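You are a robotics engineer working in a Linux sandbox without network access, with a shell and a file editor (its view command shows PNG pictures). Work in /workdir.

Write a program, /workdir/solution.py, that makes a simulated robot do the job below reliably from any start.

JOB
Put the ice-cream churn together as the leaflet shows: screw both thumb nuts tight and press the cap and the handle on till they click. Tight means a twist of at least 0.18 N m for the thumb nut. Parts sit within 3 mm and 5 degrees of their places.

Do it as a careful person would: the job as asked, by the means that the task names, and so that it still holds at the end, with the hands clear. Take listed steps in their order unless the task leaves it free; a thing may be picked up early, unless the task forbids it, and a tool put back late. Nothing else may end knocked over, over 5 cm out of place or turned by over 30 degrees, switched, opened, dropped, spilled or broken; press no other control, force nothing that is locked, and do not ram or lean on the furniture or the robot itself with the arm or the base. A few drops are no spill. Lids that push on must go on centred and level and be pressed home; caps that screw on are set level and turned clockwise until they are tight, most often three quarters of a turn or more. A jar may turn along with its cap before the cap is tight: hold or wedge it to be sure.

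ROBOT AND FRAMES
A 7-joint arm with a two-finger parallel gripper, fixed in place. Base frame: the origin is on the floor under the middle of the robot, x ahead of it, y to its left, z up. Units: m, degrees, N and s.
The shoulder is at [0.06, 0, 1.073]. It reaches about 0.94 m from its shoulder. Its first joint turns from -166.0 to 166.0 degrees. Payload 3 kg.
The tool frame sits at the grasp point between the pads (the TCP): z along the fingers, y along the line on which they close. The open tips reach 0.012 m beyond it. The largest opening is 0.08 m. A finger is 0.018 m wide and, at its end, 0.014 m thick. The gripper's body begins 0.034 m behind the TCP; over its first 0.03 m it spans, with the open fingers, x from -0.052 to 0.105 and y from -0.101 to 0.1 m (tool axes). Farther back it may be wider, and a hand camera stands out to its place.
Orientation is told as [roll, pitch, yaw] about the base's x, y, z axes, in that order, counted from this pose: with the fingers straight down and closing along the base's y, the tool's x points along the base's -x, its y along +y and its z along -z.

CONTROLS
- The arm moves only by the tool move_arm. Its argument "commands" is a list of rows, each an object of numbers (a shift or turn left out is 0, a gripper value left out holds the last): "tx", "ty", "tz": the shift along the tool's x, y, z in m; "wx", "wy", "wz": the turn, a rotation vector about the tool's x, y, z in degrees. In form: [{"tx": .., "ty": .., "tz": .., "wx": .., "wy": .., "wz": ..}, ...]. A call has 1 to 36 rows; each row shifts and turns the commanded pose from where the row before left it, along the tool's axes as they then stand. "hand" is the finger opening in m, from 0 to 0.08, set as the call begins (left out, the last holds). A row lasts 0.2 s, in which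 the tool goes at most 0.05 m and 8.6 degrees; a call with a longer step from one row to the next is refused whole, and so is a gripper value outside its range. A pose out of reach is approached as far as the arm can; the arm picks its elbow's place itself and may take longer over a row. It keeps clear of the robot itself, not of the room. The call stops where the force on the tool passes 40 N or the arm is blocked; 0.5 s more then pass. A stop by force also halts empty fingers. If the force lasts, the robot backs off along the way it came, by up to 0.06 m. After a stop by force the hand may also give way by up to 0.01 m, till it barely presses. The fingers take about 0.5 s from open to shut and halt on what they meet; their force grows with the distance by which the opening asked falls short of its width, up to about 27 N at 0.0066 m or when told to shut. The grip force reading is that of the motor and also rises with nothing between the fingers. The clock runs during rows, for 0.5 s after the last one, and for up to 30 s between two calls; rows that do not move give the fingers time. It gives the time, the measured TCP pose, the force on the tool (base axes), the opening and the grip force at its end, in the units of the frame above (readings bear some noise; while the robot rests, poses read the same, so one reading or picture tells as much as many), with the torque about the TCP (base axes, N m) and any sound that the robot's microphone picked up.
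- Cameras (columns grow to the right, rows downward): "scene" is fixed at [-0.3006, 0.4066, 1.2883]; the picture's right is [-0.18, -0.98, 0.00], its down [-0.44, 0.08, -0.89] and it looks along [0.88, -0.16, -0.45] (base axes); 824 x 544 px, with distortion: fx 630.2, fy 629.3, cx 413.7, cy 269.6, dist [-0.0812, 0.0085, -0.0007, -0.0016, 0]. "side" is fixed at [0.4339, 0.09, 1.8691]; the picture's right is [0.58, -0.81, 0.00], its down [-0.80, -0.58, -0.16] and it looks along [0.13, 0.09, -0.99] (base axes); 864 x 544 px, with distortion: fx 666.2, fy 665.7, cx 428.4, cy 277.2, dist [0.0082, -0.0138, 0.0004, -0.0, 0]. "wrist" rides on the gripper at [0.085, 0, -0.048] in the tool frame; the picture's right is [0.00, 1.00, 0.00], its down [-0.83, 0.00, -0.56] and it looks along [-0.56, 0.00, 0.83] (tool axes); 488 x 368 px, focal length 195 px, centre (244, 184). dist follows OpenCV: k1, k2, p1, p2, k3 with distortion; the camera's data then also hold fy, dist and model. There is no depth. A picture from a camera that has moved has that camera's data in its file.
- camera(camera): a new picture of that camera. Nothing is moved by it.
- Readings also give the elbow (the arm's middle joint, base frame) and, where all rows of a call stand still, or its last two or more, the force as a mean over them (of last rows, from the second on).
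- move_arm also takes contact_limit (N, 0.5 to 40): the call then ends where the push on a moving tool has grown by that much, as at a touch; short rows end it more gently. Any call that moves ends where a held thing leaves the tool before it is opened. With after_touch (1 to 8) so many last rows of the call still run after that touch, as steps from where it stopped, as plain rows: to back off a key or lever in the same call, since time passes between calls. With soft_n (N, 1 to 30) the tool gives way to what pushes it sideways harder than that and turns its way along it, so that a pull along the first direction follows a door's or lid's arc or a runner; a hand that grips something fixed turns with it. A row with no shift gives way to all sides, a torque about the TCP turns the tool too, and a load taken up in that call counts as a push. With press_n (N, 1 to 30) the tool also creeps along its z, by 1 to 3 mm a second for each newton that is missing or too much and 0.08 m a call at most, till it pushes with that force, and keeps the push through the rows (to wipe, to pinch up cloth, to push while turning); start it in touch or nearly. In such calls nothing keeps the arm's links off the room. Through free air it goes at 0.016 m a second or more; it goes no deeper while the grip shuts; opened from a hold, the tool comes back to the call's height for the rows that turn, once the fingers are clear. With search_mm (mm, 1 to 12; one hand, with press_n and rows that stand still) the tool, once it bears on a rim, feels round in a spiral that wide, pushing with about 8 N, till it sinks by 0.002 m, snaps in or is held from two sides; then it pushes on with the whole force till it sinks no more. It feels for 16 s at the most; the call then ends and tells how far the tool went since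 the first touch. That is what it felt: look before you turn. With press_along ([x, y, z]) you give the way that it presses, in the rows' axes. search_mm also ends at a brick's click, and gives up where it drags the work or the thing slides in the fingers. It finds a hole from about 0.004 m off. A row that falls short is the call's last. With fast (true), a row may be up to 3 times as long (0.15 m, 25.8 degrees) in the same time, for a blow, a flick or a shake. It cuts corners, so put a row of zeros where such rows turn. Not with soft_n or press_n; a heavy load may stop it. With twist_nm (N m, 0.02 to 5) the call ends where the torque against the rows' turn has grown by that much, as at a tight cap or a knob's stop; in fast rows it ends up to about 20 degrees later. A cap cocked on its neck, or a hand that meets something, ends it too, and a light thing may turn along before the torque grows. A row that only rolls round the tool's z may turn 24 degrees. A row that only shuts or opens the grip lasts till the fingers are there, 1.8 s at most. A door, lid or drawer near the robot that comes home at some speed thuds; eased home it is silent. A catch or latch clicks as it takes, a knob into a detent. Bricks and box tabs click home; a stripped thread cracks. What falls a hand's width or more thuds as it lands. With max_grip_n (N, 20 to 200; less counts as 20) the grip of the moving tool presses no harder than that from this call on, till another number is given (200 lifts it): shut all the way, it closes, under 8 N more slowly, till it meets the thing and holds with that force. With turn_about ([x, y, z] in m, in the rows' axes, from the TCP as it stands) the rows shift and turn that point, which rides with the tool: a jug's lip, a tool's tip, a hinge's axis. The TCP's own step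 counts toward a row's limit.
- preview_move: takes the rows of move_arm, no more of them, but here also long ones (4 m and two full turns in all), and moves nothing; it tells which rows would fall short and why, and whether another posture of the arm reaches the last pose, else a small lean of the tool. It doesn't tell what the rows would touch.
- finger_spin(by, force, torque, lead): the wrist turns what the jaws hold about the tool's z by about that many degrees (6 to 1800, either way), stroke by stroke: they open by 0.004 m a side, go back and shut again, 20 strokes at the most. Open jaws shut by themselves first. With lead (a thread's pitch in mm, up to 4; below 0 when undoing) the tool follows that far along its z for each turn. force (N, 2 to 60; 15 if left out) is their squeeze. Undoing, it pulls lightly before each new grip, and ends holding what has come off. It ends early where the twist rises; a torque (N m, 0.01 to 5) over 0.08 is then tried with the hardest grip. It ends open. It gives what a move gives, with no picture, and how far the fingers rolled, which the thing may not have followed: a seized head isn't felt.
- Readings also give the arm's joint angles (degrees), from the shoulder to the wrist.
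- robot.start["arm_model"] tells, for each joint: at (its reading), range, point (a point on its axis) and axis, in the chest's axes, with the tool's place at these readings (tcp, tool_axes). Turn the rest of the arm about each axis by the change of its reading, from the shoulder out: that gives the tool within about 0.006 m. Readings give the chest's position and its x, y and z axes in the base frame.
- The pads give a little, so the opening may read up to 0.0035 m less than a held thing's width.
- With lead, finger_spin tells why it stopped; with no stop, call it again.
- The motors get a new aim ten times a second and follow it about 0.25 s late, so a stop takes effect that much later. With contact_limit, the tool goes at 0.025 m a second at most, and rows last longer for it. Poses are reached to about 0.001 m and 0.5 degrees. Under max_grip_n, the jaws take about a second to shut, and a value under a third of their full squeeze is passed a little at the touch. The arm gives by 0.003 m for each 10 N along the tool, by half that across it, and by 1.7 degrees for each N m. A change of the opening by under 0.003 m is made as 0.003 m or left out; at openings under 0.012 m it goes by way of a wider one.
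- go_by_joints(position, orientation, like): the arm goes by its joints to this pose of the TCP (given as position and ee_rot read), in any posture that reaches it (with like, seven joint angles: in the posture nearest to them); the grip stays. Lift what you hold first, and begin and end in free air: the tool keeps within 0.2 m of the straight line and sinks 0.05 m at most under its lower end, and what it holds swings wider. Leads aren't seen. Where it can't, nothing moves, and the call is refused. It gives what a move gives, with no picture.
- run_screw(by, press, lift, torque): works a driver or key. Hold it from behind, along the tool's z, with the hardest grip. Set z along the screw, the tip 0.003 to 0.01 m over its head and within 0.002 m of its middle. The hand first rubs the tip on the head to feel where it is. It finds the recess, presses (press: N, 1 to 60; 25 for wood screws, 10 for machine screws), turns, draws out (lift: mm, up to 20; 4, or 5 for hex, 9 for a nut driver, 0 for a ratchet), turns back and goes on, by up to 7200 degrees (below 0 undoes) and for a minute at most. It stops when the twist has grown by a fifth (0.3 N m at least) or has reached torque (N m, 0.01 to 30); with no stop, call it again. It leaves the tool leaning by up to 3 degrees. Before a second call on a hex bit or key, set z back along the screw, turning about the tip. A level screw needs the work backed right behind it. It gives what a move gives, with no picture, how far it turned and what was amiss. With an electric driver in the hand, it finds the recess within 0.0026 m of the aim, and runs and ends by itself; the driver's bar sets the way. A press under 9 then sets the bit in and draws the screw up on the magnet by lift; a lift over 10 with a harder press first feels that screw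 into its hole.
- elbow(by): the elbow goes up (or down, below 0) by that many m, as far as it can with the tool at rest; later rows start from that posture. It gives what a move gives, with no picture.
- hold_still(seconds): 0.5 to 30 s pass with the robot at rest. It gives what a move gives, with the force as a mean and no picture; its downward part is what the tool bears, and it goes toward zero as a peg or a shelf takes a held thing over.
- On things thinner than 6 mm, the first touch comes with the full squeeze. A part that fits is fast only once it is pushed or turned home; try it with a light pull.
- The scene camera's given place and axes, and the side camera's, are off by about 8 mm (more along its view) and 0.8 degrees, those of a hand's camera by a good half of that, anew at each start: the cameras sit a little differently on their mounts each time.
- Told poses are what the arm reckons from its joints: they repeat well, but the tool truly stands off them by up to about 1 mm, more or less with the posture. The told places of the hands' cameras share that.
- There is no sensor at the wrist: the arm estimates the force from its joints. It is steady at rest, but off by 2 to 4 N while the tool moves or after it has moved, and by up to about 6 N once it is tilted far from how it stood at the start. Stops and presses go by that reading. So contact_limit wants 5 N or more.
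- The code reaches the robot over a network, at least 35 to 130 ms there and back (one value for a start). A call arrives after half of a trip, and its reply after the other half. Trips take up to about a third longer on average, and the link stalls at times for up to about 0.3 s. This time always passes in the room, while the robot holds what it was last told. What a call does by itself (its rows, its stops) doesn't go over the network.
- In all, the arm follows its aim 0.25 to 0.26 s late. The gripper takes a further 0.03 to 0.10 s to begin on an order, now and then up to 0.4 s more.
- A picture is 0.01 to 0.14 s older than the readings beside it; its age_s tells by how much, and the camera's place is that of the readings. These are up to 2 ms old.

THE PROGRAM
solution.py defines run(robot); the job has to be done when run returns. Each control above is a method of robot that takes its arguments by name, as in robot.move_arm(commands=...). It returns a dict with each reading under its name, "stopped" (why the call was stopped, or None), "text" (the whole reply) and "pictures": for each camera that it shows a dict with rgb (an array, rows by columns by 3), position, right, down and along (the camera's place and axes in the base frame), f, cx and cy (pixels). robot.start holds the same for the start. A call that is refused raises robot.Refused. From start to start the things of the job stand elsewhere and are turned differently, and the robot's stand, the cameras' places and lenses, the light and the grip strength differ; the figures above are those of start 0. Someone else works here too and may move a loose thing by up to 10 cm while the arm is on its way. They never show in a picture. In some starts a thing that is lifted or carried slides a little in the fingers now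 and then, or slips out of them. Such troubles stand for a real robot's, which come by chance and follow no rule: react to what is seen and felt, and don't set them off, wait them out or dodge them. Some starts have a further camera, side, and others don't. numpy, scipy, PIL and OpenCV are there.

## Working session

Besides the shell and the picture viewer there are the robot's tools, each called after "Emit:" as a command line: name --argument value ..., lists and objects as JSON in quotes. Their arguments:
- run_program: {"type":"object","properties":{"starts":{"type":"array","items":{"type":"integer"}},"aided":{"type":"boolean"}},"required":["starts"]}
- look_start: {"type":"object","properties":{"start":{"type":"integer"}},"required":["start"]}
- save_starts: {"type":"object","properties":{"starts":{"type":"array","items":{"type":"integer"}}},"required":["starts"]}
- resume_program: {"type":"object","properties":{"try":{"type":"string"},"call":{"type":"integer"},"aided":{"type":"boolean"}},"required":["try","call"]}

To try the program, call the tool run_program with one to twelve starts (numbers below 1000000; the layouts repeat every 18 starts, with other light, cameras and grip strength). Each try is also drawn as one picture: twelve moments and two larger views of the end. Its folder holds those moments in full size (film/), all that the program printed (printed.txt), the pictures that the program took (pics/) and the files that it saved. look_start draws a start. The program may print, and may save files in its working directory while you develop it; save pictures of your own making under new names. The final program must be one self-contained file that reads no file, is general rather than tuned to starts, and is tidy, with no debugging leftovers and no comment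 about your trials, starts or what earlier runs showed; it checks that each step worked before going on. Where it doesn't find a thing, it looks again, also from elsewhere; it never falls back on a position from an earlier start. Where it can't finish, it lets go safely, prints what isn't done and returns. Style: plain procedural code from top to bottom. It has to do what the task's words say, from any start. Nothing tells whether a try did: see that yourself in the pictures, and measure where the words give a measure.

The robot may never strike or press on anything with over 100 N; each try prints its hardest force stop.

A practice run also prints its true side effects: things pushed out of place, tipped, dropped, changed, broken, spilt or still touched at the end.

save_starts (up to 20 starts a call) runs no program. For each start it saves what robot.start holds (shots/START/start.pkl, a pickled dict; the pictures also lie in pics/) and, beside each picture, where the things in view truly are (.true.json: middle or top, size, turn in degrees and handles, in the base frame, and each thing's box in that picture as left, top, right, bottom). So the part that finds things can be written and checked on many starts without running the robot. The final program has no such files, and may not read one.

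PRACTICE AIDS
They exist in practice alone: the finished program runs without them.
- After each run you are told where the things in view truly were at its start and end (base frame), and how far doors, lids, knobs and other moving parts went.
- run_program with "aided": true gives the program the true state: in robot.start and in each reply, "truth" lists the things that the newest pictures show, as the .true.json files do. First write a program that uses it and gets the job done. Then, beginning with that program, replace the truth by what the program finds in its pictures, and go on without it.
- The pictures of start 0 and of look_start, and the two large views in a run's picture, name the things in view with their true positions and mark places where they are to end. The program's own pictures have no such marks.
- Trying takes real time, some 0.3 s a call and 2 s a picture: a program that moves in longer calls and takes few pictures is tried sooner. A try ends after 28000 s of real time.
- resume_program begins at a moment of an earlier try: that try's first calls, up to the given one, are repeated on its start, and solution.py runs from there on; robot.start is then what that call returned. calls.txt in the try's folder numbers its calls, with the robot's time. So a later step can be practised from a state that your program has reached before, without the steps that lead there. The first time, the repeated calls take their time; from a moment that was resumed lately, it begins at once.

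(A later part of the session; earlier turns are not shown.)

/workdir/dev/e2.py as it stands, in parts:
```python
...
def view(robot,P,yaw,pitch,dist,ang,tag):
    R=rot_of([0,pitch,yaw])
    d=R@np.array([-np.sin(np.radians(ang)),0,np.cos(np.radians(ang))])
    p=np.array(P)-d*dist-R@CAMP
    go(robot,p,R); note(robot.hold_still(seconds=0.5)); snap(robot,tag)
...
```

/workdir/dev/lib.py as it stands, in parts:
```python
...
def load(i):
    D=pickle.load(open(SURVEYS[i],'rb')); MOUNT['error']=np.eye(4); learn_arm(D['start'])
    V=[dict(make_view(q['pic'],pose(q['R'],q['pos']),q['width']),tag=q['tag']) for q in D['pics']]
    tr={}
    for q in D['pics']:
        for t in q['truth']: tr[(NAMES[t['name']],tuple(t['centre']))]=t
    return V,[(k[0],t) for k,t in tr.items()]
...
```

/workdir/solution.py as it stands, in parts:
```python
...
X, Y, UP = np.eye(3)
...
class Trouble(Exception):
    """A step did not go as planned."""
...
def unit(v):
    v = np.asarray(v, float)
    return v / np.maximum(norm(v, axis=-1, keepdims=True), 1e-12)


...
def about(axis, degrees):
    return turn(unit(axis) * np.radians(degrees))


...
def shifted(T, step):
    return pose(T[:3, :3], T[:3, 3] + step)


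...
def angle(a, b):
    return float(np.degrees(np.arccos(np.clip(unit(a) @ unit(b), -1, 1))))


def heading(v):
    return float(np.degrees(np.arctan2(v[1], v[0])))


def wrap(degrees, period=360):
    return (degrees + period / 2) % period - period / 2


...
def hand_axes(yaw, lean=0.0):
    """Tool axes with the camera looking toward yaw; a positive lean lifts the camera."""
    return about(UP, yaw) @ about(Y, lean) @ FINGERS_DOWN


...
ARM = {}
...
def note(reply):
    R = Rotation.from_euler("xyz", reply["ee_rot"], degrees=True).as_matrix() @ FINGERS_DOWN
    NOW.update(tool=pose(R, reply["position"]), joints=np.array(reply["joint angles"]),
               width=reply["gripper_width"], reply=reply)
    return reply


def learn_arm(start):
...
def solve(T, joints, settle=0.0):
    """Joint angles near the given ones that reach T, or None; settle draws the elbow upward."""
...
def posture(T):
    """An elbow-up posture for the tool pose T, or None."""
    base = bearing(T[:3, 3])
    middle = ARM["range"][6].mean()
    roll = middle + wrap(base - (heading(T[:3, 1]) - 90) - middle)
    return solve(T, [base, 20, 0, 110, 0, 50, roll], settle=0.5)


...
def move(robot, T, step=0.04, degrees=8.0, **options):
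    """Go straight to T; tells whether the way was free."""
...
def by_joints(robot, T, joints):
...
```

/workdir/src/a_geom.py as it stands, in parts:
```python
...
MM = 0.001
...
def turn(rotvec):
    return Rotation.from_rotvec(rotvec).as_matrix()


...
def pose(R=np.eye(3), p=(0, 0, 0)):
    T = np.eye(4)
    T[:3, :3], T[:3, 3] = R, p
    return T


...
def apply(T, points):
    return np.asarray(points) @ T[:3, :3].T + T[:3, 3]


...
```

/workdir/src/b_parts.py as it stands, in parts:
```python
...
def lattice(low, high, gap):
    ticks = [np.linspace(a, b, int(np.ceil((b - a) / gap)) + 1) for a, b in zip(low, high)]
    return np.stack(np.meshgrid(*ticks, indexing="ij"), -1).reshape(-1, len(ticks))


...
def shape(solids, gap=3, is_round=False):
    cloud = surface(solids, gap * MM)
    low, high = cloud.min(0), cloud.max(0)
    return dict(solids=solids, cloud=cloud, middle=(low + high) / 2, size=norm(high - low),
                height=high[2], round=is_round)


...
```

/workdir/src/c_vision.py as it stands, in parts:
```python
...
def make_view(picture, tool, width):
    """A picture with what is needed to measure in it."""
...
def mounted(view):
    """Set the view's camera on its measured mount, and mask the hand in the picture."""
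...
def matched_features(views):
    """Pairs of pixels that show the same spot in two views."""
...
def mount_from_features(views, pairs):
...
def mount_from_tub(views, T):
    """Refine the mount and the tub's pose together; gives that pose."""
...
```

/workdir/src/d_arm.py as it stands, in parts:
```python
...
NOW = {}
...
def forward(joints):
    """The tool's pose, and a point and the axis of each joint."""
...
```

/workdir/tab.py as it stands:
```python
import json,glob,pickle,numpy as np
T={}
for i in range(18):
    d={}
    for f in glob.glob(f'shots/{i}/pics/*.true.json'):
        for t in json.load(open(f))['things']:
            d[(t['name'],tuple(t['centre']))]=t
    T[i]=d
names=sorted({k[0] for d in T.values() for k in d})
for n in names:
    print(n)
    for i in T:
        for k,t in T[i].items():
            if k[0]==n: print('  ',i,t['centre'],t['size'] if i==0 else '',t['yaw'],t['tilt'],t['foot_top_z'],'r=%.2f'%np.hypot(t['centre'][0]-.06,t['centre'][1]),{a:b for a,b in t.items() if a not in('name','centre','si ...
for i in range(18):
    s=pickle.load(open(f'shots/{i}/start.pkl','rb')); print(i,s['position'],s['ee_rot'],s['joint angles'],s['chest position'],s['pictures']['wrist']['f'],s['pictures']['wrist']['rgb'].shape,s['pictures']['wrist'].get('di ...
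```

View /workdir/start0/pics/000_scene.png

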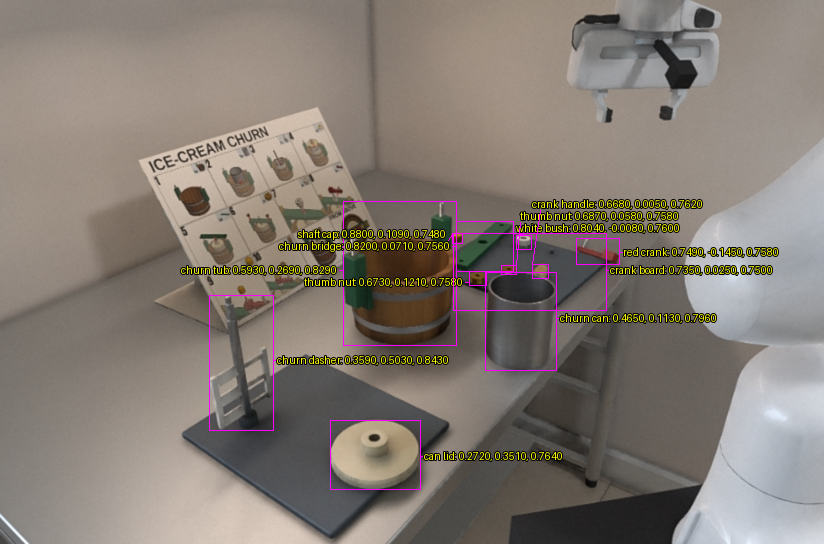

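```bash
cd /workdir && python3 tab.py | sed -n 76,260p; python3 -c "
import json;d=json.load(open('shots/7/pics/000_scene.true.json')); print(json.dumps(d)[:3000])"; ls shots/7/pics
```

```text
   17 [0.316, 0.57, 0.843]  -44.0 0 [0.75, 0.935] r=0.62 
churn tub
   0 [0.593, 0.269, 0.829] [0.22, 0.174, 0.178] -52.0 0 [0.74, 0.918] r=0.60 
   1 [0.581, 0.334, 0.829]  -51.0 0 [0.74, 0.918] r=0.62 
   2 [0.559, 0.469, 0.829]  -48.0 0 [0.74, 0.918] r=0.68 
   3 [0.607, 0.279, 0.829]  -50.0 0 [0.74, 0.918] r=0.61 
   4 [0.478, 0.341, 0.829]  -51.0 0 [0.74, 0.918] r=0.54 
   5 [0.541, 0.335, 0.829]  -46.0 0 [0.74, 0.918] r=0.59 
   6 [0.552, 0.487, 0.829]  -40.0 0 [0.74, 0.918] r=0.69 
   7 [0.562, 0.396, 0.829]  -54.0 0 [0.74, 0.918] r=0.64 
   8 [0.545, 0.344, 0.829]  -48.0 0 [0.74, 0.918] r=0.59 
   9 [0.562, 0.382, 0.829]  -56.0 0 [0.74, 0.918] r=0.63 
   10 [0.567, 0.389, 0.829]  -48.0 0 [0.74, 0.918] r=0.64 
   11 [0.486, 0.314, 0.829]  -43.0 0 [0.74, 0.918] r=0.53 
   12 [0.509, 0.31, 0.829]  -47.0 0 [0.74, 0.918] r=0.55 
   13 [0.509, 0.289, 0.829]  -47.0 0 [0.74, 0.918] r=0.53 
   14 [0.549, 0.274, 0.829]  -52.0 0 [0.74, 0.918] r=0.56 
   15 [0.545, 0.43, 0.829]  -41.0 0 [0.74, 0.918] r=0.65 
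   16 [0.461, 0.311, 0.829]  -48.0 0 [0.74, 0.918] r=0.51 
   17 [0.534, 0.353, 0.829]  -44.0 0 [0.74, 0.918] r=0.59 
crank board
   0 [0.735, 0.025, 0.75] [0.24, 0.26, 0.02] -49.0 0 [0.74, 0.76] r=0.68 
   6 [0.672, 0.24, 0.75]  -45.0 0 [0.74, 0.76] r=0.66 
   12 [0.636, 0.064, 0.75]  -45.0 0 [0.74, 0.76] r=0.58 
   16 [0.636, 0.064, 0.75]  -45.0 0 [0.74, 0.76] r=0.58 
   17 [0.667, 0.098, 0.75]  -51.0 0 [0.74, 0.76] r=0.61 
crank handle
   0 [0.668, 0.005, 0.762] [0.026, 0.026, 0.044] -34.0 86 [0.748, 0.776] r=0.61 
   1 [0.838, -0.045, 0.752]  -119.0 86 [0.735, 0.768] r=0.78 
   2 [0.602, 0.161, 0.762]  -119.0 86 [0.745, 0.778] r=0.57 
   3 [0.874, 0.173, 0.757]  13.0 68 [0.735, 0.778] r=0.83 
   4 [0.47, 0.007, 0.752]  -169.0 86 [0.732, 0.771] r=0.41 
   5 [0.827, 0.15, 0.756]  17.0 103 [0.739, 0.774] r=0.78 
   6 [0.642, 0.106, 0.762]  80.0 86 [0.745, 0.778] r=0.59 
   7 [0.694, 0.029, 0.762]  27.0 86 [0.745, 0.778] r=0.63 
   8 [0.445, 0.126, 0.752]  -32.0 86 [0.735, 0.768] r=0.41 
   9 [0.552, 0.175, 0.752]  -14.0 86 [0.735, 0.768] r=0.52 
   10 [0.743, -0.034, 0.762]  50.0 86 [0.745, 0.778] r=0.68 
   11 [0.58, 0.186, 0.762]  -134.0 86 [0.745, 0.778] r=0.55 
   12 [0.415, 0.061, 0.752]  -83.0 86 [0.735, 0.768] r=0.36 
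   13 [0.461, 0.022, 0.752]  -179.0 86 [0.735, 0.768] r=0.40 
   14 [0.785, -0.019, 0.762]  114.0 86 [0.745, 0.778] r=0.73 
   15 [0.79, 0.277, 0.762]  -16.0 86 [0.745, 0.778] r=0.78 
   16 [0.676, 0.242, 0.752]  -91.0 86 [0.735, 0.768] r=0.66 
   17 [0.844, 0.033, 0.752]  -180.0 86 [0.732, 0.771] r=0.78 
dasher board
   4 [0.21, 0.501, 0.752]  -40.0 0 [0.74, 0.764] r=0.52 
   7 [0.32, 0.55, 0.752]  -48.0 0 [0.74, 0.764] r=0.61 
   9 [0.324, 0.547, 0.752]  -39.0 0 [0.74, 0.764] r=0.61 
   11 [0.229, 0.428, 0.752]  -42.0 0 [0.74, 0.764] r=0.46 
   13 [0.279, 0.415, 0.752]  -44.0 0 [0.74, 0.764] r=0.47 
   15 [0.29, 0.586, 0.752]  -38.0 0 [0.74, 0.764] r=0.63 
   17 [0.297, 0.485, 0.752]  -44.0 0 [0.74, 0.764] r=0.54 
leaflet
   11 [0.708, 0.523, 0.873]  -54.0 0 [0.74, 1.005] r=0.83 
red crank
   0 [0.749, -0.145, 0.758] [0.083, 0.024, 0.03] 33.0 34 [0.738, 0.779] r=0.70 
   1 [0.701, 0.018, 0.765]  -136.0 0 [0.75, 0.78] r=0.64 
   2 [0.655, 0.092, 0.765]  -87.0 0 [0.75, 0.78] r=0.60 
   3 [0.82, 0.101, 0.765]  4.0 0 [0.75, 0.78] r=0.77 
   4 [0.272, 0.274, 0.755]  135.0 0 [0.74, 0.77] r=0.35 
   5 [0.631, -0.003, 0.765]  139.0 0 [0.75, 0.78] r=0.57 
   6 [0.467, 0.278, 0.755]  -35.0 0 [0.74, 0.77] r=0.49 
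   7 [0.585, 0.141, 0.765]  46.0 0 [0.75, 0.78] r=0.54 
   8 [0.765, 0.313, 0.755]  -47.0 0 [0.74, 0.77] r=0.77 
   9 [0.765, -0.056, 0.755]  90.0 0 [0.74, 0.77] r=0.71 
   10 [0.543, 0.132, 0.755]  56.0 0 [0.74, 0.77] r=0.50 
   11 [0.426, 0.081, 0.755]  -83.0 0 [0.74, 0.77] r=0.37 
   12 [0.578, -0.101, 0.755]  -47.0 0 [0.74, 0.77] r=0.53 
   13 [0.704, -0.102, 0.765]  131.0 0 [0.75, 0.78] r=0.65 
   14 [0.75, -0.115, 0.76]  101.0 7 [0.74, 0.78] r=0.70 
   15 [0.595, 0.159, 0.765]  -171.0 0 [0.75, 0.78] r=0.56 
   16 [0.393, 0.148, 0.755]  35.0 0 [0.74, 0.77] r=0.36 
   17 [0.578, -0.017, 0.763]  63.0 11 [0.74, 0.786] r=0.52 
shaft cap
   0 [0.88, 0.109, 0.748] [0.02, 0.02, 0.017] -40.0 0 [0.74, 0.757] r=0.83 
   1 [0.589, 0.145, 0.748]  162.0 0 [0.74, 0.757] r=0.55 
   2 [0.667, 0.281, 0.758]  61.0 0 [0.75, 0.767] r=0.67 
   3 [0.773, -0.098, 0.758]  55.0 0 [0.75, 0.767] r=0.72 
   4 [0.516, -0.069, 0.75]  -55.0 86 [0.736, 0.764] r=0.46 
   5 [0.491, 0.066, 0.748]  165.0 0 [0.74, 0.757] r=0.44 
   6 [0.621, 0.153, 0.758]  26.0 0 [0.75, 0.767] r=0.58 
   7 [0.764, -0.002, 0.748]  79.0 0 [0.74, 0.757] r=0.70 
   8 [0.575, -0.038, 0.748]  -119.0 180 [0.74, 0.757] r=0.52 
   9 [0.429, 0.187, 0.748]  -92.0 0 [0.74, 0.757] r=0.41 
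   10 [0.773, 0.022, 0.758]  67.0 0 [0.75, 0.767] r=0.71 
   11 [0.709, -0.103, 0.748]  -113.0 0 [0.74, 0.757] r=0.66 
   12 [0.421, 0.112, 0.748]  48.0 0 [0.74, 0.757] r=0.38 
   13 [0.501, 0.045, 0.748]  -19.0 0 [0.74, 0.757] r=0.44 
   14 [0.559, -0.01, 0.748]  -172.0 0 [0.74, 0.757] r=0.50 
   15 [0.742, 0.083, 0.758]  108.0 0 [0.75, 0.767] r=0.69 
   16 [0.59, 0.018, 0.758]  -110.0 0 [0.75, 0.767] r=0.53 
   17 [0.829, 0.089, 0.758]  -49.0 0 [0.75, 0.767] r=0.77 
thumb nut
   0 [0.687, 0.058, 0.758] [0.028, 0.028, 0.016] -90.0 0 [0.75, 0.766] r=0.63 
   0 [0.673, 0.121, 0.758] [0.028, 0.028, 0.016] -165.0 0 [0.75, 0.766] r=0.62 
   1 [0.678, 0.218, 0.752]  15.0 47 [0.732, 0.772] r=0.66 
   1 [0.513, 0.129, 0.748]  148.0 0 [0.74, 0.756] r=0.47 
   2 [0.501, 0.228, 0.748]  28.0 0 [0.74, 0.756] r=0.50 
   2 [0.55, 0.186, 0.758]  -77.0 0 [0.75, 0.766] r=0.52 
   3 [0.929, 0.153, 0.748]  -167.0 0 [0.74, 0.756] r=0.88 
   3 [0.83, -0.066, 0.753]  51.0 54 [0.734, 0.771] r=0.77 
   4 [0.462, 0.144, 0.75]  83.0 16 [0.737, 0.763] r=0.43 
   4 [0.4, 0.051, 0.748]  -72.0 0 [0.74, 0.756] r=0.34 
   5 [0.724, -0.033, 0.75]  -56.0 16 [0.738, 0.762] r=0.66 
   5 [0.607, 0.09, 0.758]  138.0 0 [0.75, 0.766] r=0.55 
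   6 [0.676, 0.14, 0.758]  167.0 0 [0.75, 0.766] r=0.63 
   6 [0.585, 0.272, 0.758]  57.0 0 [0.75, 0.766] r=0.59 
   7 [0.686, 0.266, 0.758]  -165.0 0 [0.75, 0.766] r=0.68 
   7 [0.766, 0.309, 0.748]  -67.0 0 [0.74, 0.756] r=0.77 
   8 [0.516, 0.155, 0.754]  43.0 90 [0.735, 0.774] r=0.48 
   8 [0.629, -0.046, 0.758]  111.0 0 [0.75, 0.766] r=0.57 
   9 [0.865, 0.211, 0.748]  168.0 0 [0.74, 0.756] r=0.83 
   9 [0.486, 0.163, 0.748]  -76.0 0 [0.74, 0.756] r=0.46 
   10 [0.436, 0.197, 0.748]  103.0 0 [0.74, 0.756] r=0.42 
   10 [0.656, 0.012, 0.758]  36.0 0 [0.75, 0.766] r=0.60 
   11 [0.494, -0.032, 0.75]  134.0 15 [0.738, 0.762] r=0.44 
   11 [0.776, -0.005, 0.748]  -33.0 0 [0.74, 0.756] r=0.72 
   12 [0.299, 0.182, 0.748]  170.0 0 [0.74, 0.756] r=0.30 
   12 [0.757, -0.005, 0.754]  43.0 90 [0.74, 0.769] r=0.70 
   13 [0.716, 0.233, 0.748]  -49.0 0 [0.74, 0.756] r=0.70 
   13 [0.373, 0.139, 0.748]  -103.0 0 [0.74, 0.756] r=0.34 
   14 [0.357, 0.231, 0.748]  -68.0 0 [0.74, 0.756] r=0.38 
   14 [0.725, 0.009, 0.758]  162.0 0 [0.75, 0.766] r=0.67 
   15 [0.752, 0.239, 0.758]  -57.0 0 [0.75, 0.766] r=0.73 
   15 [0.627, 0.051, 0.748]  55.0 0 [0.74, 0.756] r=0.57 
   16 [0.638, -0.059, 0.758]  37.0 0 [0.75, 0.766] r=0.58 
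   16 [0.786, 0.153, 0.748]  162.0 0 [0.74, 0.756] r=0.74 
   17 [0.768, -0.04, 0.748]  -133.0 0 [0.74, 0.756] r=0.71 
   17 [0.608, -0.054, 0.752]  -41.0 36 [0.735, 0.768] r=0.55 
white bush
   0 [0.804, -0.008, 0.76] [0.028, 0.028, 0.021] -49.0 0 [0.75, 0.771] r=0.74 
   1 [0.813, 0.071, 0.76]  -45.0 0 [0.75, 0.771] r=0.76 
   2 [0.774, 0.17, 0.76]  -47.0 0 [0.75, 0.771] r=0.73 
   3 [0.849, 0.035, 0.76]  -45.0 0 [0.75, 0.771] r=0.79 
   4 [0.672, 0.071, 0.76]  -45.0 0 [0.75, 0.771] r=0.62 
   5 [0.742, 0.071, 0.76]  -45.0 0 [0.75, 0.771] r=0.69 
   6 [0.743, 0.212, 0.76]  -45.0 0 [0.75, 0.771] r=0.72 
   7 [0.778, 0.106, 0.76]  -45.0 0 [0.75, 0.771] r=0.73 
   8 [0.731, 0.075, 0.76]  -44.0 0 [0.75, 0.771] r=0.68 
   9 [0.778, 0.106, 0.76]  -45.0 0 [0.75, 0.771] r=0.73 
   10 [0.784, 0.108, 0.76]  -35.0 0 [0.75, 0.771] r=0.73 
   11 [0.683, 0.029, 0.76]  -42.0 0 [0.75, 0.771] r=0.62 
   12 [0.707, 0.035, 0.76]  -45.0 0 [0.75, 0.771] r=0.65 
   13 [0.729, -0.021, 0.76]  -48.0 0 [0.75, 0.771] r=0.67 
   14 [0.778, 0.035, 0.76]  -45.0 0 [0.75, 0.771] r=0.72 
   15 [0.778, 0.177, 0.76]  -45.0 0 [0.75, 0.771] r=0.74 
   16 [0.707, 0.035, 0.76]  -45.0 0 [0.75, 0.771] r=0.65 
   17 [0.734, 0.063, 0.76]  -51.0 0 [0.75, 0.771] r=0.68 
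0 [0.4968, -0.0448, 1.091] [0.0, 0.0, 0.0] [-3.5, -19.7, -2.1, 136.6, -0.8, 63.1, -5.1] [0.0, 0.0001, 1.0728] 195.2 (368, 488, 3) None
1 [0.3853, -0.1215, 1.0662] [-0.1, 0.0, -0.1] [-19.1, -36.2, -1.3, 153.6, -0.9, 62.5, -19.6] [0.0001, 0.0001, 1.073] 195.2 (368, 488, 3) None
2 [0.4927, -0.0967, 1.0589] [0.0, 0.0, 0.0] [-5.0, -17.2, -7.2, 139.1, -2.5, 58.1, -10.6] [0.0, -0.0001, 1.0732] 195.2 (368, 488, 3) None
3 [0.425, -0.105, 1.0849] [0.0, 0.0, 0.0] [-15.0, -30.4, -1.0, 146.6, -0.5, 63.8, -15.6] [-0.0001, 0.0001, 1.0729] 195.2 (368, 488, 3) None
4 [0.3209, 0.3313, 1.1113] [0.0, 0.0, 0.0] [63.6, -24.2, -10.5, 137.2, -4.6, 66.7, 55.8] [-0.0001, 0.0001, 1.0731] 195.2 (368, 488, 3) None
5 [0.3597, 0.2259, 1.1087] [0.0, -0.1, 0.0] [40.6, -32.4, -3.1, 144.5, -1.8, 67.8, 38.6] [0.0001, 0.0001, 1.0731] 195.2 (368, 488, 3) None
6 [0.3808, 0.3015, 1.0767] [0.0, -0.3, 0.1] [42.0, -18.8, 1.2, 138.1, 0.2, 60.6, 43.0] [0.0, 0.0001, 1.0728] 195.2 (368, 488, 3) None
7 [0.1415, 0.4187, 1.0733] [0.0, -0.1, 0.0] [77.5, -21.0, 1.4, 140.5, 0.5, 60.4, 78.5] [-0.0001, -0.0, 1.0732] 195.2 (368, 488, 3) None
8 [0.3904, 0.1275, 1.12] [0.0, 0.0, 0.0] [19.4, -36.9, 1.5, 146.1, 1.0, 70.8, 20.2] [0.0, 0.0001, 1.0732] 195.2 (368, 488, 3) None
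9 [0.2978, 0.4466, 1.1195] [0.0, 0.0, 0.0] [61.4, -9.1, 0.5, 121.7, 0.1, 67.4, 61.9] [-0.0002, -0.0, 1.0731] 195.2 (368, 488, 3) None
10 [0.3977, 0.1726, 1.0739] [0.0, 0.0, 0.0] [24.8, -30.0, 2.1, 148.0, 1.2, 62.1, 26.1] [0.0001, 0.0001, 1.0731] 195.2 (368, 488, 3) None
11 [0.3556, 0.4325, 1.0283] [0.0, 0.0, 0.0] [55.4, -1.3, 0.2, 126.8, 0.0, 54.5, 55.6] [-0.0, 0.0001, 1.073] 195.2 (368, 488, 3) None
12 [0.4036, 0.0024, 1.0263] [0.0, 0.0, 0.0] [0.3, -34.0, 0.1, 158.3, 0.1, 55.7, 0.3] [0.0001, -0.0001, 1.0729] 195.2 (368, 488, 3) None
13 [0.2712, 0.4024, 1.131] [0.0, 0.0, 0.0] [77.4, -19.0, -13.5, 129.4, -4.7, 69.2, 66.2] [-0.0, -0.0, 1.0729] 195.2 (368, 488, 3) None
14 [0.4517, -0.1447, 1.0791] [0.0, 0.0, 0.0] [-15.8, -23.1, -4.2, 141.4, -1.9, 61.6, -18.7] [0.0001, -0.0, 1.073] 195.2 (368, 488, 3) None
15 [0.3563, 0.4314, 1.0461] [0.0, 0.0, 0.0] [55.3, -2.6, 0.2, 125.5, 0.0, 57.1, 55.5] [0.0002, 0.0, 1.0729] 195.2 (368, 488, 3) None
16 [0.414, 0.0772, 1.0414] [0.0, 0.0, 0.0] [12.1, -31.3, 0.2, 153.9, 0.1, 57.4, 12.2] [-0.0001, 0.0002, 1.073] 195.2 (368, 488, 3) None
17 [0.4837, 0.2029, 1.0301] [0.0, 0.0, 0.0] [25.6, -10.4, 0.0, 136.9, 0.0, 53.5, 25.6] [-0.0001, -0.0, 1.0728] 195.2 (368, 488, 3) None
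{"time_s": 0.0, "things": [{"name": "churn tub", "centre": [0.562, 0.396, 0.829], "size": [0.22, 0.174, 0.178], "yaw": -54.0, "tilt": 0, "foot_top_z": [0.74, 0.918], "box": [284, 199, 415, 346]}, {"name": "churn can", "centre": [0.465, 0.214, 0.796], "size": [0.096, 0.096, 0.112], "yaw": 94.0, "tilt": 0, "foot_top_z": [0.74, 0.852], "box": [454, 259, 526, 359]}, {"name": "churn dasher", "centre": [0.345, 0.633, 0.843], "size": [0.085, 0.012, 0.185], "yaw": -48.0, "tilt": 0, "foot_top_z": [0.75, 0.935], "box": [115, 252, 195, 403]}, {"name": "can lid", "centre": [0.261, 0.423, 0.764], "size": [0.105, 0.105, 0.029], "yaw": -113.0, "tilt": 0, "foot_top_z": [0.75, 0.779], "box": [292, 395, 390, 459]}, {"name": "churn bridge", "centre": [0.846, 0.244, 0.753], "size": [0.226, 0.038, 0.012], "yaw": 21.0, "tilt": 4, "foot_top_z": [0.74, 0.766], "box": [415, 239, 467, 271]}, {"name": "white bush", "centre": [0.778, 0.106, 0.76], "size": [0.028, 0.028, 0.021], "yaw": -45.0, "tilt": 0, "foot_top_z": [0.75, 0.771], "box": [498, 250, 514, 262]}, {"name": "red crank", "centre": [0.585, 0.141, 0.765], "size": [0.083, 0.024, 0.03], "yaw": 46.0, "tilt": 0, "foot_top_z": [0.75, 0.78], "box": [524, 293, 542, 311]}, {"name": "thumb nut", "centre": [0.686, 0.266, 0.758], "size": [0.028, 0.028, 0.016], "yaw": -165.0, "tilt": 0, "foot_top_z": [0.75, 0.766], "box": [421, 273, 438, 286]}, {"name": "thumb nut", "centre": [0.766, 0.309, 0.748], "size": [0.028, 0.028, 0.016], "yaw": -67.0, "tilt": 0, "foot_top_z": [0.74, 0.756]}, {"name": "shaft cap", "centre": [0.764, -0.002, 0.748], "size": [0.02, 0.02, 0.017], "yaw": 79.0, "tilt": 0, "foot_top_z": [0.74, 0.757], "box": [558, 258, 568, 264]}, {"name": "crank handle", "centre": [0.694, 0.029, 0.762], "size": [0.026, 0.026, 0.044], "yaw": 27.0, "tilt":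 86, "foot_top_z": [0.745, 0.778], "box": [546, 261, 573, 276]}, {"name": "dasher board", "centre": [0.32, 0.55, 0.752], "size": [0.22, 0.26, 0.024], "yaw": -48.0, "tilt": 0, "foot_top_z": [0.74, 0.764], "box": [91, 344, 348, 514]}]}
000_scene.json
000_scene.png
000_scene.true.json
000_side.json
000_side.png
000_side.true.json
000_wrist.json
000_wrist.png
000_wrist.true.json
```

```bash
cd /workdir && cat > src/e_clear.py <<'EOF'


# ---------------------------------------------------------------- keeping clear

WORLD = {}
HELD = {}
ROOM = {"table": 0.74, "walls": [], "clutter": np.zeros((0, 3))}
FINGER_BOXES = 6
CORNERS = lattice([0, 0, 0], [1, 1, 1], 1.0)
BOARDS = ("wide board", "narrow board")


def kind_of(name):
    return name.rstrip(" 12")


def cloud_of(name, T=None):
    return apply(WORLD[name] if T is None else T, SHAPES[kind_of(name)]["cloud"])


def middle_of(name):
    return apply(WORLD[name], SHAPES[kind_of(name)]["middle"])


def obstacles(*skipped):
    """Points on everything but the skipped things and what the hand holds."""
    return np.vstack([ROOM["clutter"]] + [cloud_of(name) for name in WORLD
                                          if name not in skipped and name not in HELD])


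def hand_boxes(width):
    """The hand as boxes in the tool frame: fingers, palm, and what is mounted behind it."""
    w = width / MM / 2
    finger = [(9, w, w + 14, -9, 12), (10, w + 7, w + 21, -22, -9), (11, w + 12, w + 27, -35, -22)]
    boxes = [((-x, y0, z0), (x, y1, z1)) for x, y0, y1, z0, z1 in finger]
    boxes += [((-x, -y1, z0), (x, -y0, z1)) for x, y0, y1, z0, z1 in finger]
    boxes += [((-23, -103, -60), (23, 103, -35)), ((-32, -104, -112), (32, 116, -60)),
              ((-53, -25, -88), (-23, 25, -46)), ((72, -17, -92), (112, 17, -46)),
              ((23, -10, -105), (75, 10, -70)), ((-46, -80, -165), (75, 46, -108))]
    return np.array(boxes) * MM


def floor_under(points):
    """The height of the table or the board under each point."""
    height = np.full(points.shape[:-1], ROOM["table"])
    for board in BOARDS:
        if board in WORLD:
            top = SHAPES[board]["solids"][0]["high"]
            over = (abs(apply(inv(WORLD[board]), points)[..., :2]) < top[:2] + MM).all(-1)
            height[over] = ROOM["table"] + top[2]
    return height


def room_gap(points):
    """How far each point is from the floor under it and from the walls."""
    gap = points[..., 2] - floor_under(points)
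    for spot, outward in ROOM["walls"]:
        gap = np.minimum(gap, (points - spot) @ outward - 10 * MM)
    return gap


def box_gaps(boxes, points):
    """The distance from each box to the nearest point, up to 3 cm."""
    gaps = np.full(len(boxes), 0.03)
    points = points[((points > boxes[:, 0].min(0) - 0.03) & (points < boxes[:, 1].max(0) + 0.03)).all(1)]
    for i, (low, high) in enumerate(boxes):
        if len(points):
            outside = np.maximum(np.maximum(low - points, points - high), 0)
            gaps[i] = min(0.03, np.sqrt(np.einsum("ij,ij->i", outside, outside).min()))
    return gaps


def hand_gap(tool, width, points, first=0):
    """The room round the hand (from its first box on); behind the fingers 3 mm don't count."""
    boxes = hand_boxes(width)
    corners = boxes[:, :1] + CORNERS * (boxes[:, 1:] - boxes[:, :1])
    gaps = room_gap(apply(tool, corners)).min(1)
    if gaps[first:].min() > 0:
        gaps = np.minimum(gaps, box_gaps(boxes, apply(inv(tool), points)))
    gaps[FINGER_BOXES:] -= 3 * MM
    return gaps[first:].min()


def load_gap(tool, points):
    """The room round the thing in the hand."""
    gap = 0.03
    for name, grip in HELD.items():
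        cloud = SHAPES[kind_of(name)]["cloud"]
        box = np.array([[cloud.min(0), cloud.max(0)]])
        gap = min(box_gaps(box, apply(inv(tool @ grip), points))[0],
                  room_gap(apply(tool @ grip, cloud[::5])).min())
    return gap


def arm_gap(joints, points):
    """The room round the forearm and the wrist."""
    origins = forward(joints)[1]
    balls = np.vstack([np.linspace(origins[3], origins[5], 6), origins[6]])
    radii = np.array([0.09, 0.08, 0.08, 0.09, 0.1, 0.1, 0.07])
    nearest = norm(points[::7, None] - balls, axis=2).min(0, initial=1.0)
    return (np.minimum(nearest, room_gap(balls)) - radii).min()


def between(A, B, gap=0.01):
    """Poses along the straight way from A to B."""
    spin = Rotation.from_matrix(A[:3, :3].T @ B[:3, :3]).as_rotvec()
    shift = B[:3, 3] - A[:3, 3]
    count = int((norm(shift) + 0.12 * norm(spin)) / gap) + 2
    return [pose(A[:3, :3] @ turn(spin * k), A[:3, 3] + k * shift) for k in np.linspace(0, 1, count)]


def way_gap(tools, points):
    return min(min(hand_gap(T, NOW["width"], points), load_gap(T, points)) for T in tools)
EOF
cat runs/006_start4/calls.txt | head -12; ls runs/006_start4; python3 - <<'EOF'
import pickle
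d=pickle.load(open('/workdir/shots/7/start.pkl','rb')); print(d.keys()); print(d['text']); print(d['arm_model'])
EOF
```

```text
1 0.8 s move_arm
2 2.8 s go_by_joints
3 3.9 s hold_still
4 3.9 s camera
5 6.8 s go_by_joints
6 7.8 s hold_still
7 7.8 s camera
8 9.6 s go_by_joints
9 10.7 s hold_still
10 10.7 s camera
11 12.5 s go_by_joints
12 13.5 s hold_still
calls.txt
film
film.png
pics
pics.pkl
printed.txt
solution.py
dict_keys(['stopped', 'text', 'time', 'position', 'ee_rot', 'wrist_force', 'torque', 'gripper_width', 'gripper_force', 'joint angles', 'elbow', 'chest position', 'chest axes', 'pictures', 'arm_model'])
time: 0.0
position: [0.1415, 0.4187, 1.0733]
ee_rot: [0.0, -0.1, 0.0]
wrist_force: [0.0, 0.0, 0.0]
torque: [0.0, 0.0, 0.0]
gripper_width: 0.0801
gripper_force: 0.1
joint angles: [77.5, -21.0, 1.4, 140.5, 0.5, 60.4, 78.5]
elbow: [0.05, -0.035, 1.3979]
chest position: [-0.0001, -0.0, 1.0732]
chest axes: [[1.0, -0.0002, 0.0], [0.0002, 1.0, 0.0], [0.0, 0.0, 1.0]]
{'at': [77.54, -21.03, 1.39, 140.53, 0.5, 60.43, 78.54], 'range': [[-164.0, 164.0], [-99.0, 99.0], [-164.0, 164.0], [6.0, 174.0], [-164.0, 164.0], [-33.0, 179.0], [-209.0, 119.0]], 'point': [[0.06, 0.0, 0.0], [0.06, 0.0, 0.0], [0.0355, -0.1107, 0.2949], [0.0502, -0.0351, 0.3245], [0.1237, 0.3324, 0.2072], [0.1237, 0.3324, 0.2072], [0.1413, 0.4188, 0.1003]], 'axis': [[0.0, 0.0, 1.0], [-0.9764, 0.2158, 0.0], [-0.0774, -0.3504, 0.9334], [-0.9811, 0.1935, -0.0087], [0.1726, 0.853, -0.4925], [-0.9803, 0.1978, -0.0011], [0.0013, 0.0009, -1.0]], 'slides': [False, False, False, False, False, False, False], 'tcp': [0.1414, 0.4189, 0.0003], 'tool_axes': [[-1.0, -0.0009, -0.0013], [-0.0009, 1.0, 0.0009], [0.0013, 0.0009, -1.0]]}
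```

View /workdir/v/t.png

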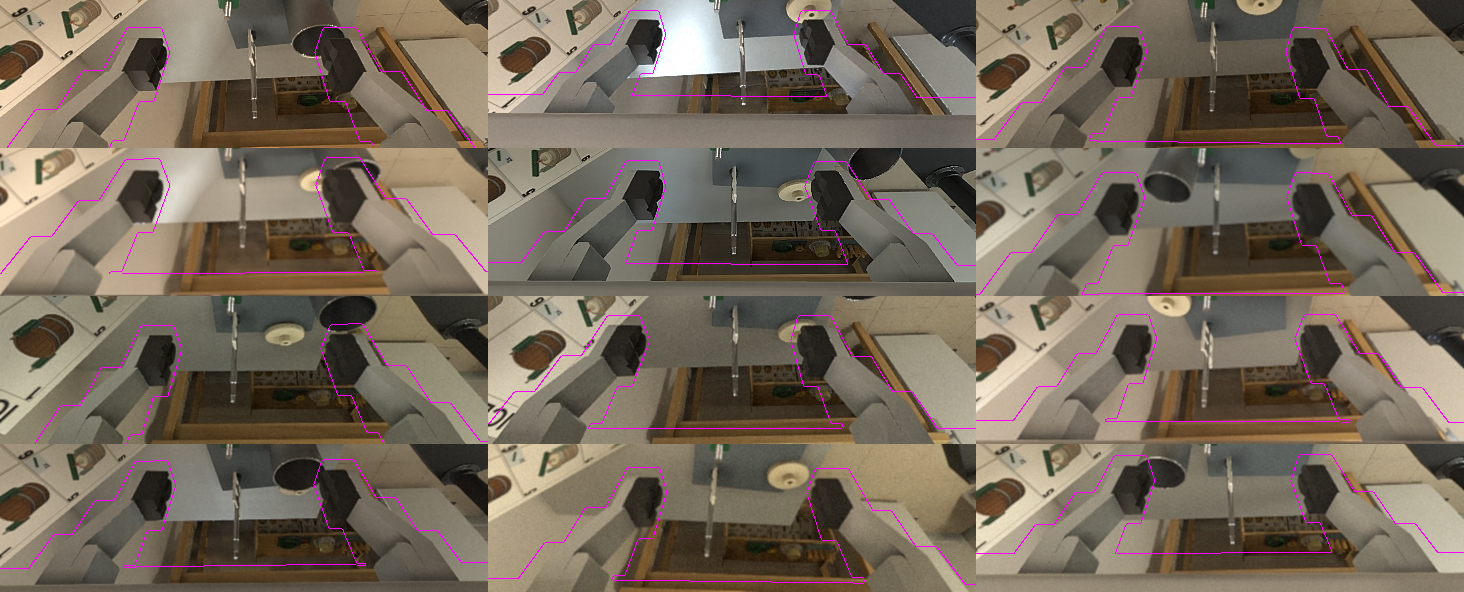

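```bash
cd /workdir && cat > src/f_travel.py <<'EOF'


# ---------------------------------------------------------------- getting about and looking

EYE = np.array([0.085, 0, -0.048])


def back(tool, distance):
    return shifted(tool, -distance * tool[:3, 2])


def joint_way_is_clear(start, end, points):
    steps = np.linspace(start, end, int(abs(end - start).max() / 3) + 3)
    for joints in steps[np.argsort(abs(np.linspace(-1, 1, len(steps))))]:
        if way_gap([forward(joints)[0]], points) < 0.02 or arm_gap(joints, points) < 0.01:
            return False
    return True


def stops_over(tool, points, find_joints):
    """Poses over the tool's that the arm reaches on a free, straight way: (lift, pose, joints)."""
    stops = []
    least = min(way_gap([tool], points) - MM, 5 * MM)
    for lift in (0, 0.04, 0.08, 0.12, 0.17, 0.23, 0.3, 0.38):
        for inward in (0, 0.4, 0.8):
            T = shifted(tool, lift * (UP - inward * unit(tool[:3, 3] * [1, 1, 0])))
            joints = find_joints(T)
            if joints is not None and way_gap(between(tool, T, 0.015), points) > least:
                stops.append((lift, T, joints))
                break
    return stops


def travel(robot, goal):
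    """Bring the tool to goal: straight where that is free, else up, across and down."""
    points, here = obstacles(), NOW["tool"]
    joints = posture(goal)
    if joints is None:
        raise Trouble("a pose is out of reach")
    if abs(joints - NOW["joints"]).max() < 25 and way_gap(between(here, goal), points) > 0.01:
        return go(robot, goal)
    ups = stops_over(here, points, lambda T: solve(T, NOW["joints"]))
    downs = stops_over(goal, points, posture)
    ways = sorted(((up, down) for up in ups for down in downs), key=lambda w: w[0][0] + w[1][0])
    for (rise, A, start), (fall, B, end) in ways:
        if joint_way_is_clear(start, end, points):
            if rise:
                go(robot, A)
            if not by_joints(robot, B, end):
                raise Trouble("the arm was stopped on its way")
            return go(robot, goal)
    raise Trouble("no free way was found")


def go(robot, goal, step=0.03, **options):
    if not move(robot, goal, step, **options):
        raise Trouble("the hand was stopped: %s" % NOW["reply"]["stopped"])


def set_hand(robot, width):
    note(robot.move_arm(commands=[{}], hand=float(width)))


def snap(robot):
    note(robot.hold_still(seconds=0.5))
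    picture = robot.camera(camera="wrist")["pictures"]["wrist"]
    return make_view(picture, NOW["tool"], NOW["width"])


def strain(joints):
    """How awkward a posture is; 0 for an easy one."""
    low, high = ARM["range"].T
    ends = np.maximum(20 - np.minimum(joints - low, high - joints), 0).sum()
    return (ends + 3 * max(joints[3] - 152, 0) + max(45 - joints[3], 0)
            + max(abs(joints[4]) - 50, 0)) / 20


def fits_arm(tool, points):
    """The strain of reaching the tool pose, or None where the arm can't."""
    joints = posture(tool)
    if joints is None or joints[3] > 163 or joints[3] < 30 or arm_gap(joints, points) < 0.01:
        return None
    return strain(joints)


def screened(eye, point, points):
    """Whether any of the points stands between the eye and the point."""
    way = unit(eye - point)
    along = (points - point) @ way
    across = norm(points - point - np.outer(along, way), axis=1)
    return bool(((along > 0.02) & (along < norm(eye - point)) & (across < 0.012)).any())


def look_at(robot, point, distance, earlier=(), subject=""):
    """A view of the point from a free pose, and from another side than the earlier views."""
    points, screens = obstacles(), obstacles(subject)
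    sides = [unit(view["T"][:3, 3] - point) for view in earlier]
    options = []
    for more in (0, 0.04, 0.09, 0.16):
        for lean in (0, -15, 15, 30, 45):
            for yaw in range(0, 360, 30):
                tool = back(pose(hand_axes(yaw, lean), point), distance + more)
                side = apply(tool, EYE) - point
                alike = sum(max(50 - angle(side, other), 0) for other in sides)
                turning = abs(wrap(yaw + 90 - heading(NOW["tool"][:3, 1])))
                options.append((20 * more + abs(lean) / 30 + alike / 10 + turning / 200, tool))
    best, least = None, np.inf
    for cost, tool in sorted(options, key=lambda option: option[0]):
        if cost >= least:
            break
        if way_gap([tool], points) > 0.02:
            effort = fits_arm(tool, points)
            if effort is not None:
                cost += effort + 4 * screened(apply(tool, EYE), point, screens)
                if cost < least:
                    best, least = tool, cost
    if best is None:
        raise Trouble("there is no place to look from")
    travel(robot, best)
    return snap(robot)


def neighbours(name, reach=0.2):
    """The things that may hide the named one, as (kind, pose)."""
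    near = [(kind_of(other), WORLD[other]) for other in WORLD if other not in (name, *BOARDS, *HELD)
            and norm(middle_of(other) - middle_of(name)) < reach]
    return near
EOF
cat > build.sh <<'EOF'
#!/bin/sh
# build.sh [extra dev files...] -> solution.py
cd /workdir; cat src/*.py "$@" > solution.py; python3 -c "import ast;ast.parse(open('/workdir/solution.py').read())"
EOF
chmod +x build.sh
cat > dev/x0.py <<'EOF'

# ---- dev helpers
import pickle, os, time
np.set_printoptions(precision=2,suppress=True,linewidth=170)
NAMES={'churn tub':'tub','churn can':'can','churn dasher':'dasher','can lid':'lid','churn bridge':'bridge','white bush':'bush','red crank':'crank','thumb nut':'nut','shaft cap':'cap','crank handle':'handle','crank board':'wide board','dasher board':'narrow board','leaflet':'leaflet'}
PICS=[]; TRUTH={}
def snap(robot):
    note(robot.hold_still(seconds=0.5))
    r=robot.camera(camera="wrist"); p=r["pictures"]["wrist"]
    PICS.append(dict(pic=p,tool=NOW['tool'].copy(),width=NOW['width'],truth=r.get('truth'),world={k:v.copy() for k,v in WORLD.items()},held=dict(HELD),mount=MOUNT['error'].copy()))
    TRUTH['last']=r.get('truth') or []
    return make_view(p, NOW["tool"], NOW["width"])
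def tru(kind): return [(t['centre'],t['yaw'],t['tilt']) for t in TRUTH['last'] if NAMES.get(t['name'])==kind]
def save(tag):
    pickle.dump(dict(WORLD=WORLD,HELD=HELD,ROOM=ROOM,MOUNT=MOUNT,ARM=ARM),open('state_%s.pkl'%tag,'wb')); pickle.dump(PICS,open('pics.pkl','wb'))
    print('saved',tag,'t=',NOW['reply']['time'])
def restore(robot,path):
    for k,v in pickle.load(open(path,'rb')).items(): globals()[k].update(v)
    note(robot.hold_still(seconds=0.5))
def show(tag=''):
    r=NOW['reply']; extra=[l for l in r['text'].split('\n') if not l.startswith(('time','position','ee_rot','wrist_force','torque','gripper_','joint angles','elbow','chest','truth'))]
    print(tag,'t%.1f'%r['time'],NOW['tool'][:3,3]*1000,r['ee_rot'],'F',r['wrist_force'],'M',r['torque'],'w%.1f g%.0f'%(r['gripper_width']*1000,r['gripper_force']),r['stopped'],extra)
def desc(T): return '%s tilt %.1f hd %.1f yaw %.1f'%(T[:3,3]*1000,angle(T[:3,2],UP),heading(T[:3,2]),heading(T[:3,0]))
def rel(name): return desc(inv(WORLD['tub'])@WORLD[name])
def from_truth(t):
    k=NAMES[t['name']]; R=about(UP,t['yaw'])
    if 'board' in k: return pose(R,t['centre'][:2]+[0.74])
    return pose(R,np.array(t['centre'])-R@SHAPES[k]['middle'])
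def measure(robot,name,distance=0.08,freedom=ANY_WAY,n=2,spans=(6,4,2.5,1.5,1.5)):
    V=[]
    for i in range(n): V.append(look_at(robot,middle_of(name),distance,V,name))
    WORLD[name],s=fit(kind_of(name),WORLD[name],V,spans,freedom,neighbours(name))
    print('measured',name,'%.2f'%s,desc(WORLD[name]),'mid',middle_of(name)*1000,tru(kind_of(name)))
    return V
EOF
cat > dev/x1.py <<'EOF'
def run(robot):
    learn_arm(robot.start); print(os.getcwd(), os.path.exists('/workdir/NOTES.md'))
    tr=list(robot.start['truth'])
    t=[t for t in tr if t['name']=='churn tub'][0]
    h=t['yaw']+90; B=pose(about(UP,t['yaw']),t['centre'][:2]+[0.74])
    move(robot,pose(NOW['tool'][:3,:3],[*NOW['tool'][:2,3],1.15]))
    V=[]
    for (u,v,z,yaw,lean) in ((0,-.02,.29,-90,0),(0,-.02,.29,-30,0),(0,-.02,.29,30,0),(0,-.02,.29,90,0),(0,-.02,.29,160,0),(-.07,0,.27,60,25),(.07,0,.27,-60,25),(-.09,-.06,.27,-55,-22),(.09,-.06,.27,55,-22),(.3,-.12,.31,0,5),(-.3,-.12,.31,0,5)):
        T=pose(hand_axes(h+yaw,lean),apply(B,[u,v,z])); by_joints(robot,T,posture(T)); V.append(snap(robot)); tr+=TRUTH['last']
    print(mount_from_features(V,matched_features(V))); [mounted(v) for v in V]
    T,s=fit('tub',B,V[:9],freedom=UPRIGHT); WORLD['tub']=mount_from_tub(V[:9],T); print(desc(WORLD['tub']))
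    seen={(NAMES[t['name']],tuple(t['centre'])):t for t in tr}; n=0
    for (k,c),t in seen.items():
        if k=='leaflet':
            L=pose(about(UP,t['yaw']),t['centre'][:2]+[0.74]); g=lattice([-.21,0],[.21,1],.01)
            ROOM['clutter']=apply(L,np.c_[g[:,0],-.096+.193*g[:,1],.265*g[:,1]])
        elif k=='nut': n+=1; WORLD['nut %d'%n]=from_truth(t)
        elif k!='tub': WORLD[k]=from_truth(t)
    u=np.array([1,-1,0])/2**.5; ROOM['walls']=[(WORLD['tub'][:3,3]+0.57*u,-u)]
    print(list(WORLD)); save('a')
    # can
    measure(robot,'can',0.13,UPRIGHT)
    C=WORLD['can']; ty=heading(WORLD['tub'][:3,0]); R=hand_axes(ty)
    G=pose(R,C[:3,3]+0.102*UP-R[:,1]*0.0467*-1)
    set_hand(robot,0.025); travel(robot,back(G,0.05)); print('gap',hand_gap(G,0.025,obstacles()))
    go(robot,G,0.002,contact_limit=8); show('down')
    note(robot.move_arm(commands=[{}],hand=0.0)); show('shut')
    HELD['can']=inv(NOW['tool'])@C
    go(robot,back(G,0.06),0.01); v=snap(robot); show('lifted')
    T,s=fit('can',NOW['tool']@HELD['can'],[v]); print('in hand',s,desc(T),'expected',desc(NOW['tool']@HELD['can']),tru('can'))
    HELD['can']=inv(NOW['tool'])@T
    save('b')
    goal=pose(C[:3,:3],apply(WORLD['tub'],[0,0,0.014]))
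    hand=goal@inv(HELD['can'])
    travel(robot,shifted(hand,UP*0.18)); go(robot,shifted(hand,UP*0.015),0.01); v=snap(robot); show('hover')
    T,s=fit('can',NOW['tool']@HELD['can'],[v],others=[('tub',WORLD['tub'])]); print('in hand',s,desc(T),'expected',desc(NOW['tool']@HELD['can']),tru('can'))
    save('c')
    note(robot.move_arm(commands=[{}]*5,press_n=8,search_mm=4)); show('search'); print(hand[:3,3]*1000)
    snap(robot); print(tru('can'),tru('tub'))
    set_hand(robot,0.02); show('open'); WORLD['can']=NOW['tool']@HELD.pop('can')
    go(robot,shifted(NOW['tool'],UP*0.1)); set_hand(robot,0.08)
    measure(robot,'can',0.13,UPRIGHT); print(rel('can'),tru('tub'))
    save('d')
EOF
./build.sh dev/x0.py dev/x1.py
```

```text
(no output)
```

Emit:
run_program --starts '[7]' --aided true

```text
start 7: the program ran to its end; ended at 125 s after 69 calls; force stops 0; side effects: none; picture: runs/008_start7/film.png
truly, at the start (base frame, m): churn tub middle [0.562, 0.396, 0.829], turned -54.0 degrees; churn can middle [0.465, 0.214, 0.796], turned 94.0 degrees; churn dasher middle [0.345, 0.633, 0.843], turned -48.0 degrees; can lid middle [0.261, 0.423, 0.764], turned -113.0 degrees; churn bridge middle [0.846, 0.244, 0.753], turned 21.0 degrees; white bush middle [0.778, 0.106, 0.76], turned -45.0 degrees; red crank middle [0.585, 0.141, 0.765], turned 46.0 degrees; thumb nut middle [0.686, 0.266, 0.758], turned -165.0 degrees; thumb nut middle [0.766, 0.309, 0.748], turned -67.0 degrees; shaft cap middle [0.764, -0.002, 0.748], turned 79.0 degrees; crank handle middle [0.694, 0.029, 0.762], turned 27.0 degrees; dasher board middle [0.32, 0.55, 0.752], turned -48.0 degrees
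truly, at the end (base frame, m): churn tub middle [0.565, 0.397, 0.829], turned -54.0 degrees; churn can middle [0.564, 0.398, 0.81], turned -119.0 degrees; churn dasher middle [0.345, 0.633, 0.843], turned -48.0 degrees; can lid middle [0.261, 0.423, 0.764], turned -113.0 degrees; churn bridge middle [0.846, 0.244, 0.753], turned 21.0 degrees; white bush middle [0.778, 0.106, 0.76], turned -45.0 degrees; red crank middle [0.585, 0.141, 0.765], turned 46.0 degrees; thumb nut middle [0.686, 0.266, 0.758], turned -165.0 degrees; thumb nut middle [0.766, 0.309, 0.748], turned -67.0 degrees; shaft cap middle [0.764, -0.002, 0.748], turned 79.0 degrees; crank handle middle [0.694, 0.029, 0.762], turned 27.0 degrees; leaflet middle [0.767, 0.607, 0.873], turned -31.0 degrees; dasher board middle [0.32, 0.55, 0.752], turned -48.0 degrees; crank board middle [0.707, 0.134, 0.75], turned -45.0 degrees
/workdir/runs/008_start7 True
635
[561.81 397.42 741.36] tilt 0.0 hd 0.0 yaw -53.6
['tub', 'can', 'dasher', 'lid', 'bridge', 'bush', 'crank', 'nut 1', 'nut 2', 'cap', 'handle', 'narrow board', 'wide board']
saved a t= 44.3
measured can 0.65 [464.43 215.   741.28] tilt 0.0 hd 0.0 yaw 112.5 mid [464.42 215.03 797.28] [([0.465, 0.214, 0.796], 94.0, 0)]
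gap 0.010047807199998898
down t74.9 [502.3 242.5 843.5] [0.2, 0.0, -53.5] F [-0.6, -0.1, 0.4] M [-0.05, -0.04, -0.01] w24.4 g0 None ["joints allow a turn about the tool's z of: [80.0, -330.0]"]
shut t76.7 [502.2 241.7 843.6] [0.1, 0.0, -53.6] F [-0.4, 1.2, 0.3] M [-0.13, 0.01, -0.06] w3.1 g29 None ['mean force: [-0.72, 0.35, 0.31]', "joints allow a turn about the tool's z of: [40.0, -330.0]"]
lifted t79.6 [502.3 242.6 902.9] [-0.1, -0.1, -53.5] F [0.0, 0.6, -2.8] M [0.01, -0.07, -0.14] w3.1 g30 None ['mean force: [-0.03, 0.58, -2.78]']
in hand 0.31896393499192816 [466.03 213.72 800.19] tilt 0.2 hd -141.2 yaw -30.3 expected [464.4  215.48 800.74] tilt 0.2 hd 63.1 yaw 112.6 [([0.465, 0.214, 0.855], 95.0, 0)]
saved b t= 79.6
hover t91.9 [514.6 396.7 872.7] [-0.1, 0.0, 89.1] F [0.0, 0.3, -2.9] M [-0.05, 0.21, -0.05] w3.1 g29 None ['mean force: [-0.05, 0.2, -3.02]']
in hand 0.40778910015364506 [560.95 397.89 770.12] tilt 0.2 hd -62.2 yaw 6.6 expected [560.95 397.44 769.99] tilt 0.3 hd 24.5 yaw 112.3 [([0.561, 0.396, 0.825], -123.0, 0)]
saved c t= 91.9
search t110.1 [517.1 397.3 857.1] [-0.8, -1.0, 92.9] F [-1.6, -4.6, 6.0] M [-0.19, -0.11, -0.13] w3.1 g29 None ['mean force: [-1.33, 0.01, 5.42]', "joints allow a turn about the tool's z of: [210.0, -190.0]", 'the tool went since the first touch: [0.0018, 0.0, -0.0005]']
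[515.05 396.33 857.88]
[([0.564, 0.399, 0.811], -119.0, 1)] [([0.565, 0.397, 0.829], -54.0, 0)]
open t112.8 [517.  398.1 857.3] [-0.6, -1.0, 92.9] F [-0.4, 1.4, -1.1] M [-0.05, -0.04, -0.1] w20.0 g0 None ['mean force: [-0.39, 1.14, -1.45]', "joints allow a turn about the tool's z of: [210.0, -190.0]"]
measured can 0.64 [564.26 400.48 755.43] tilt 0.9 hd -111.0 yaw 109.1 mid [563.93 399.66 811.42] [([0.564, 0.398, 0.81], -119.0, 0)]
[-1.01  3.79 14.07] tilt 0.9 hd -57.4 yaw 162.7 [([0.565, 0.397, 0.829], -54.0, 0)]
saved d t= 124.5
```

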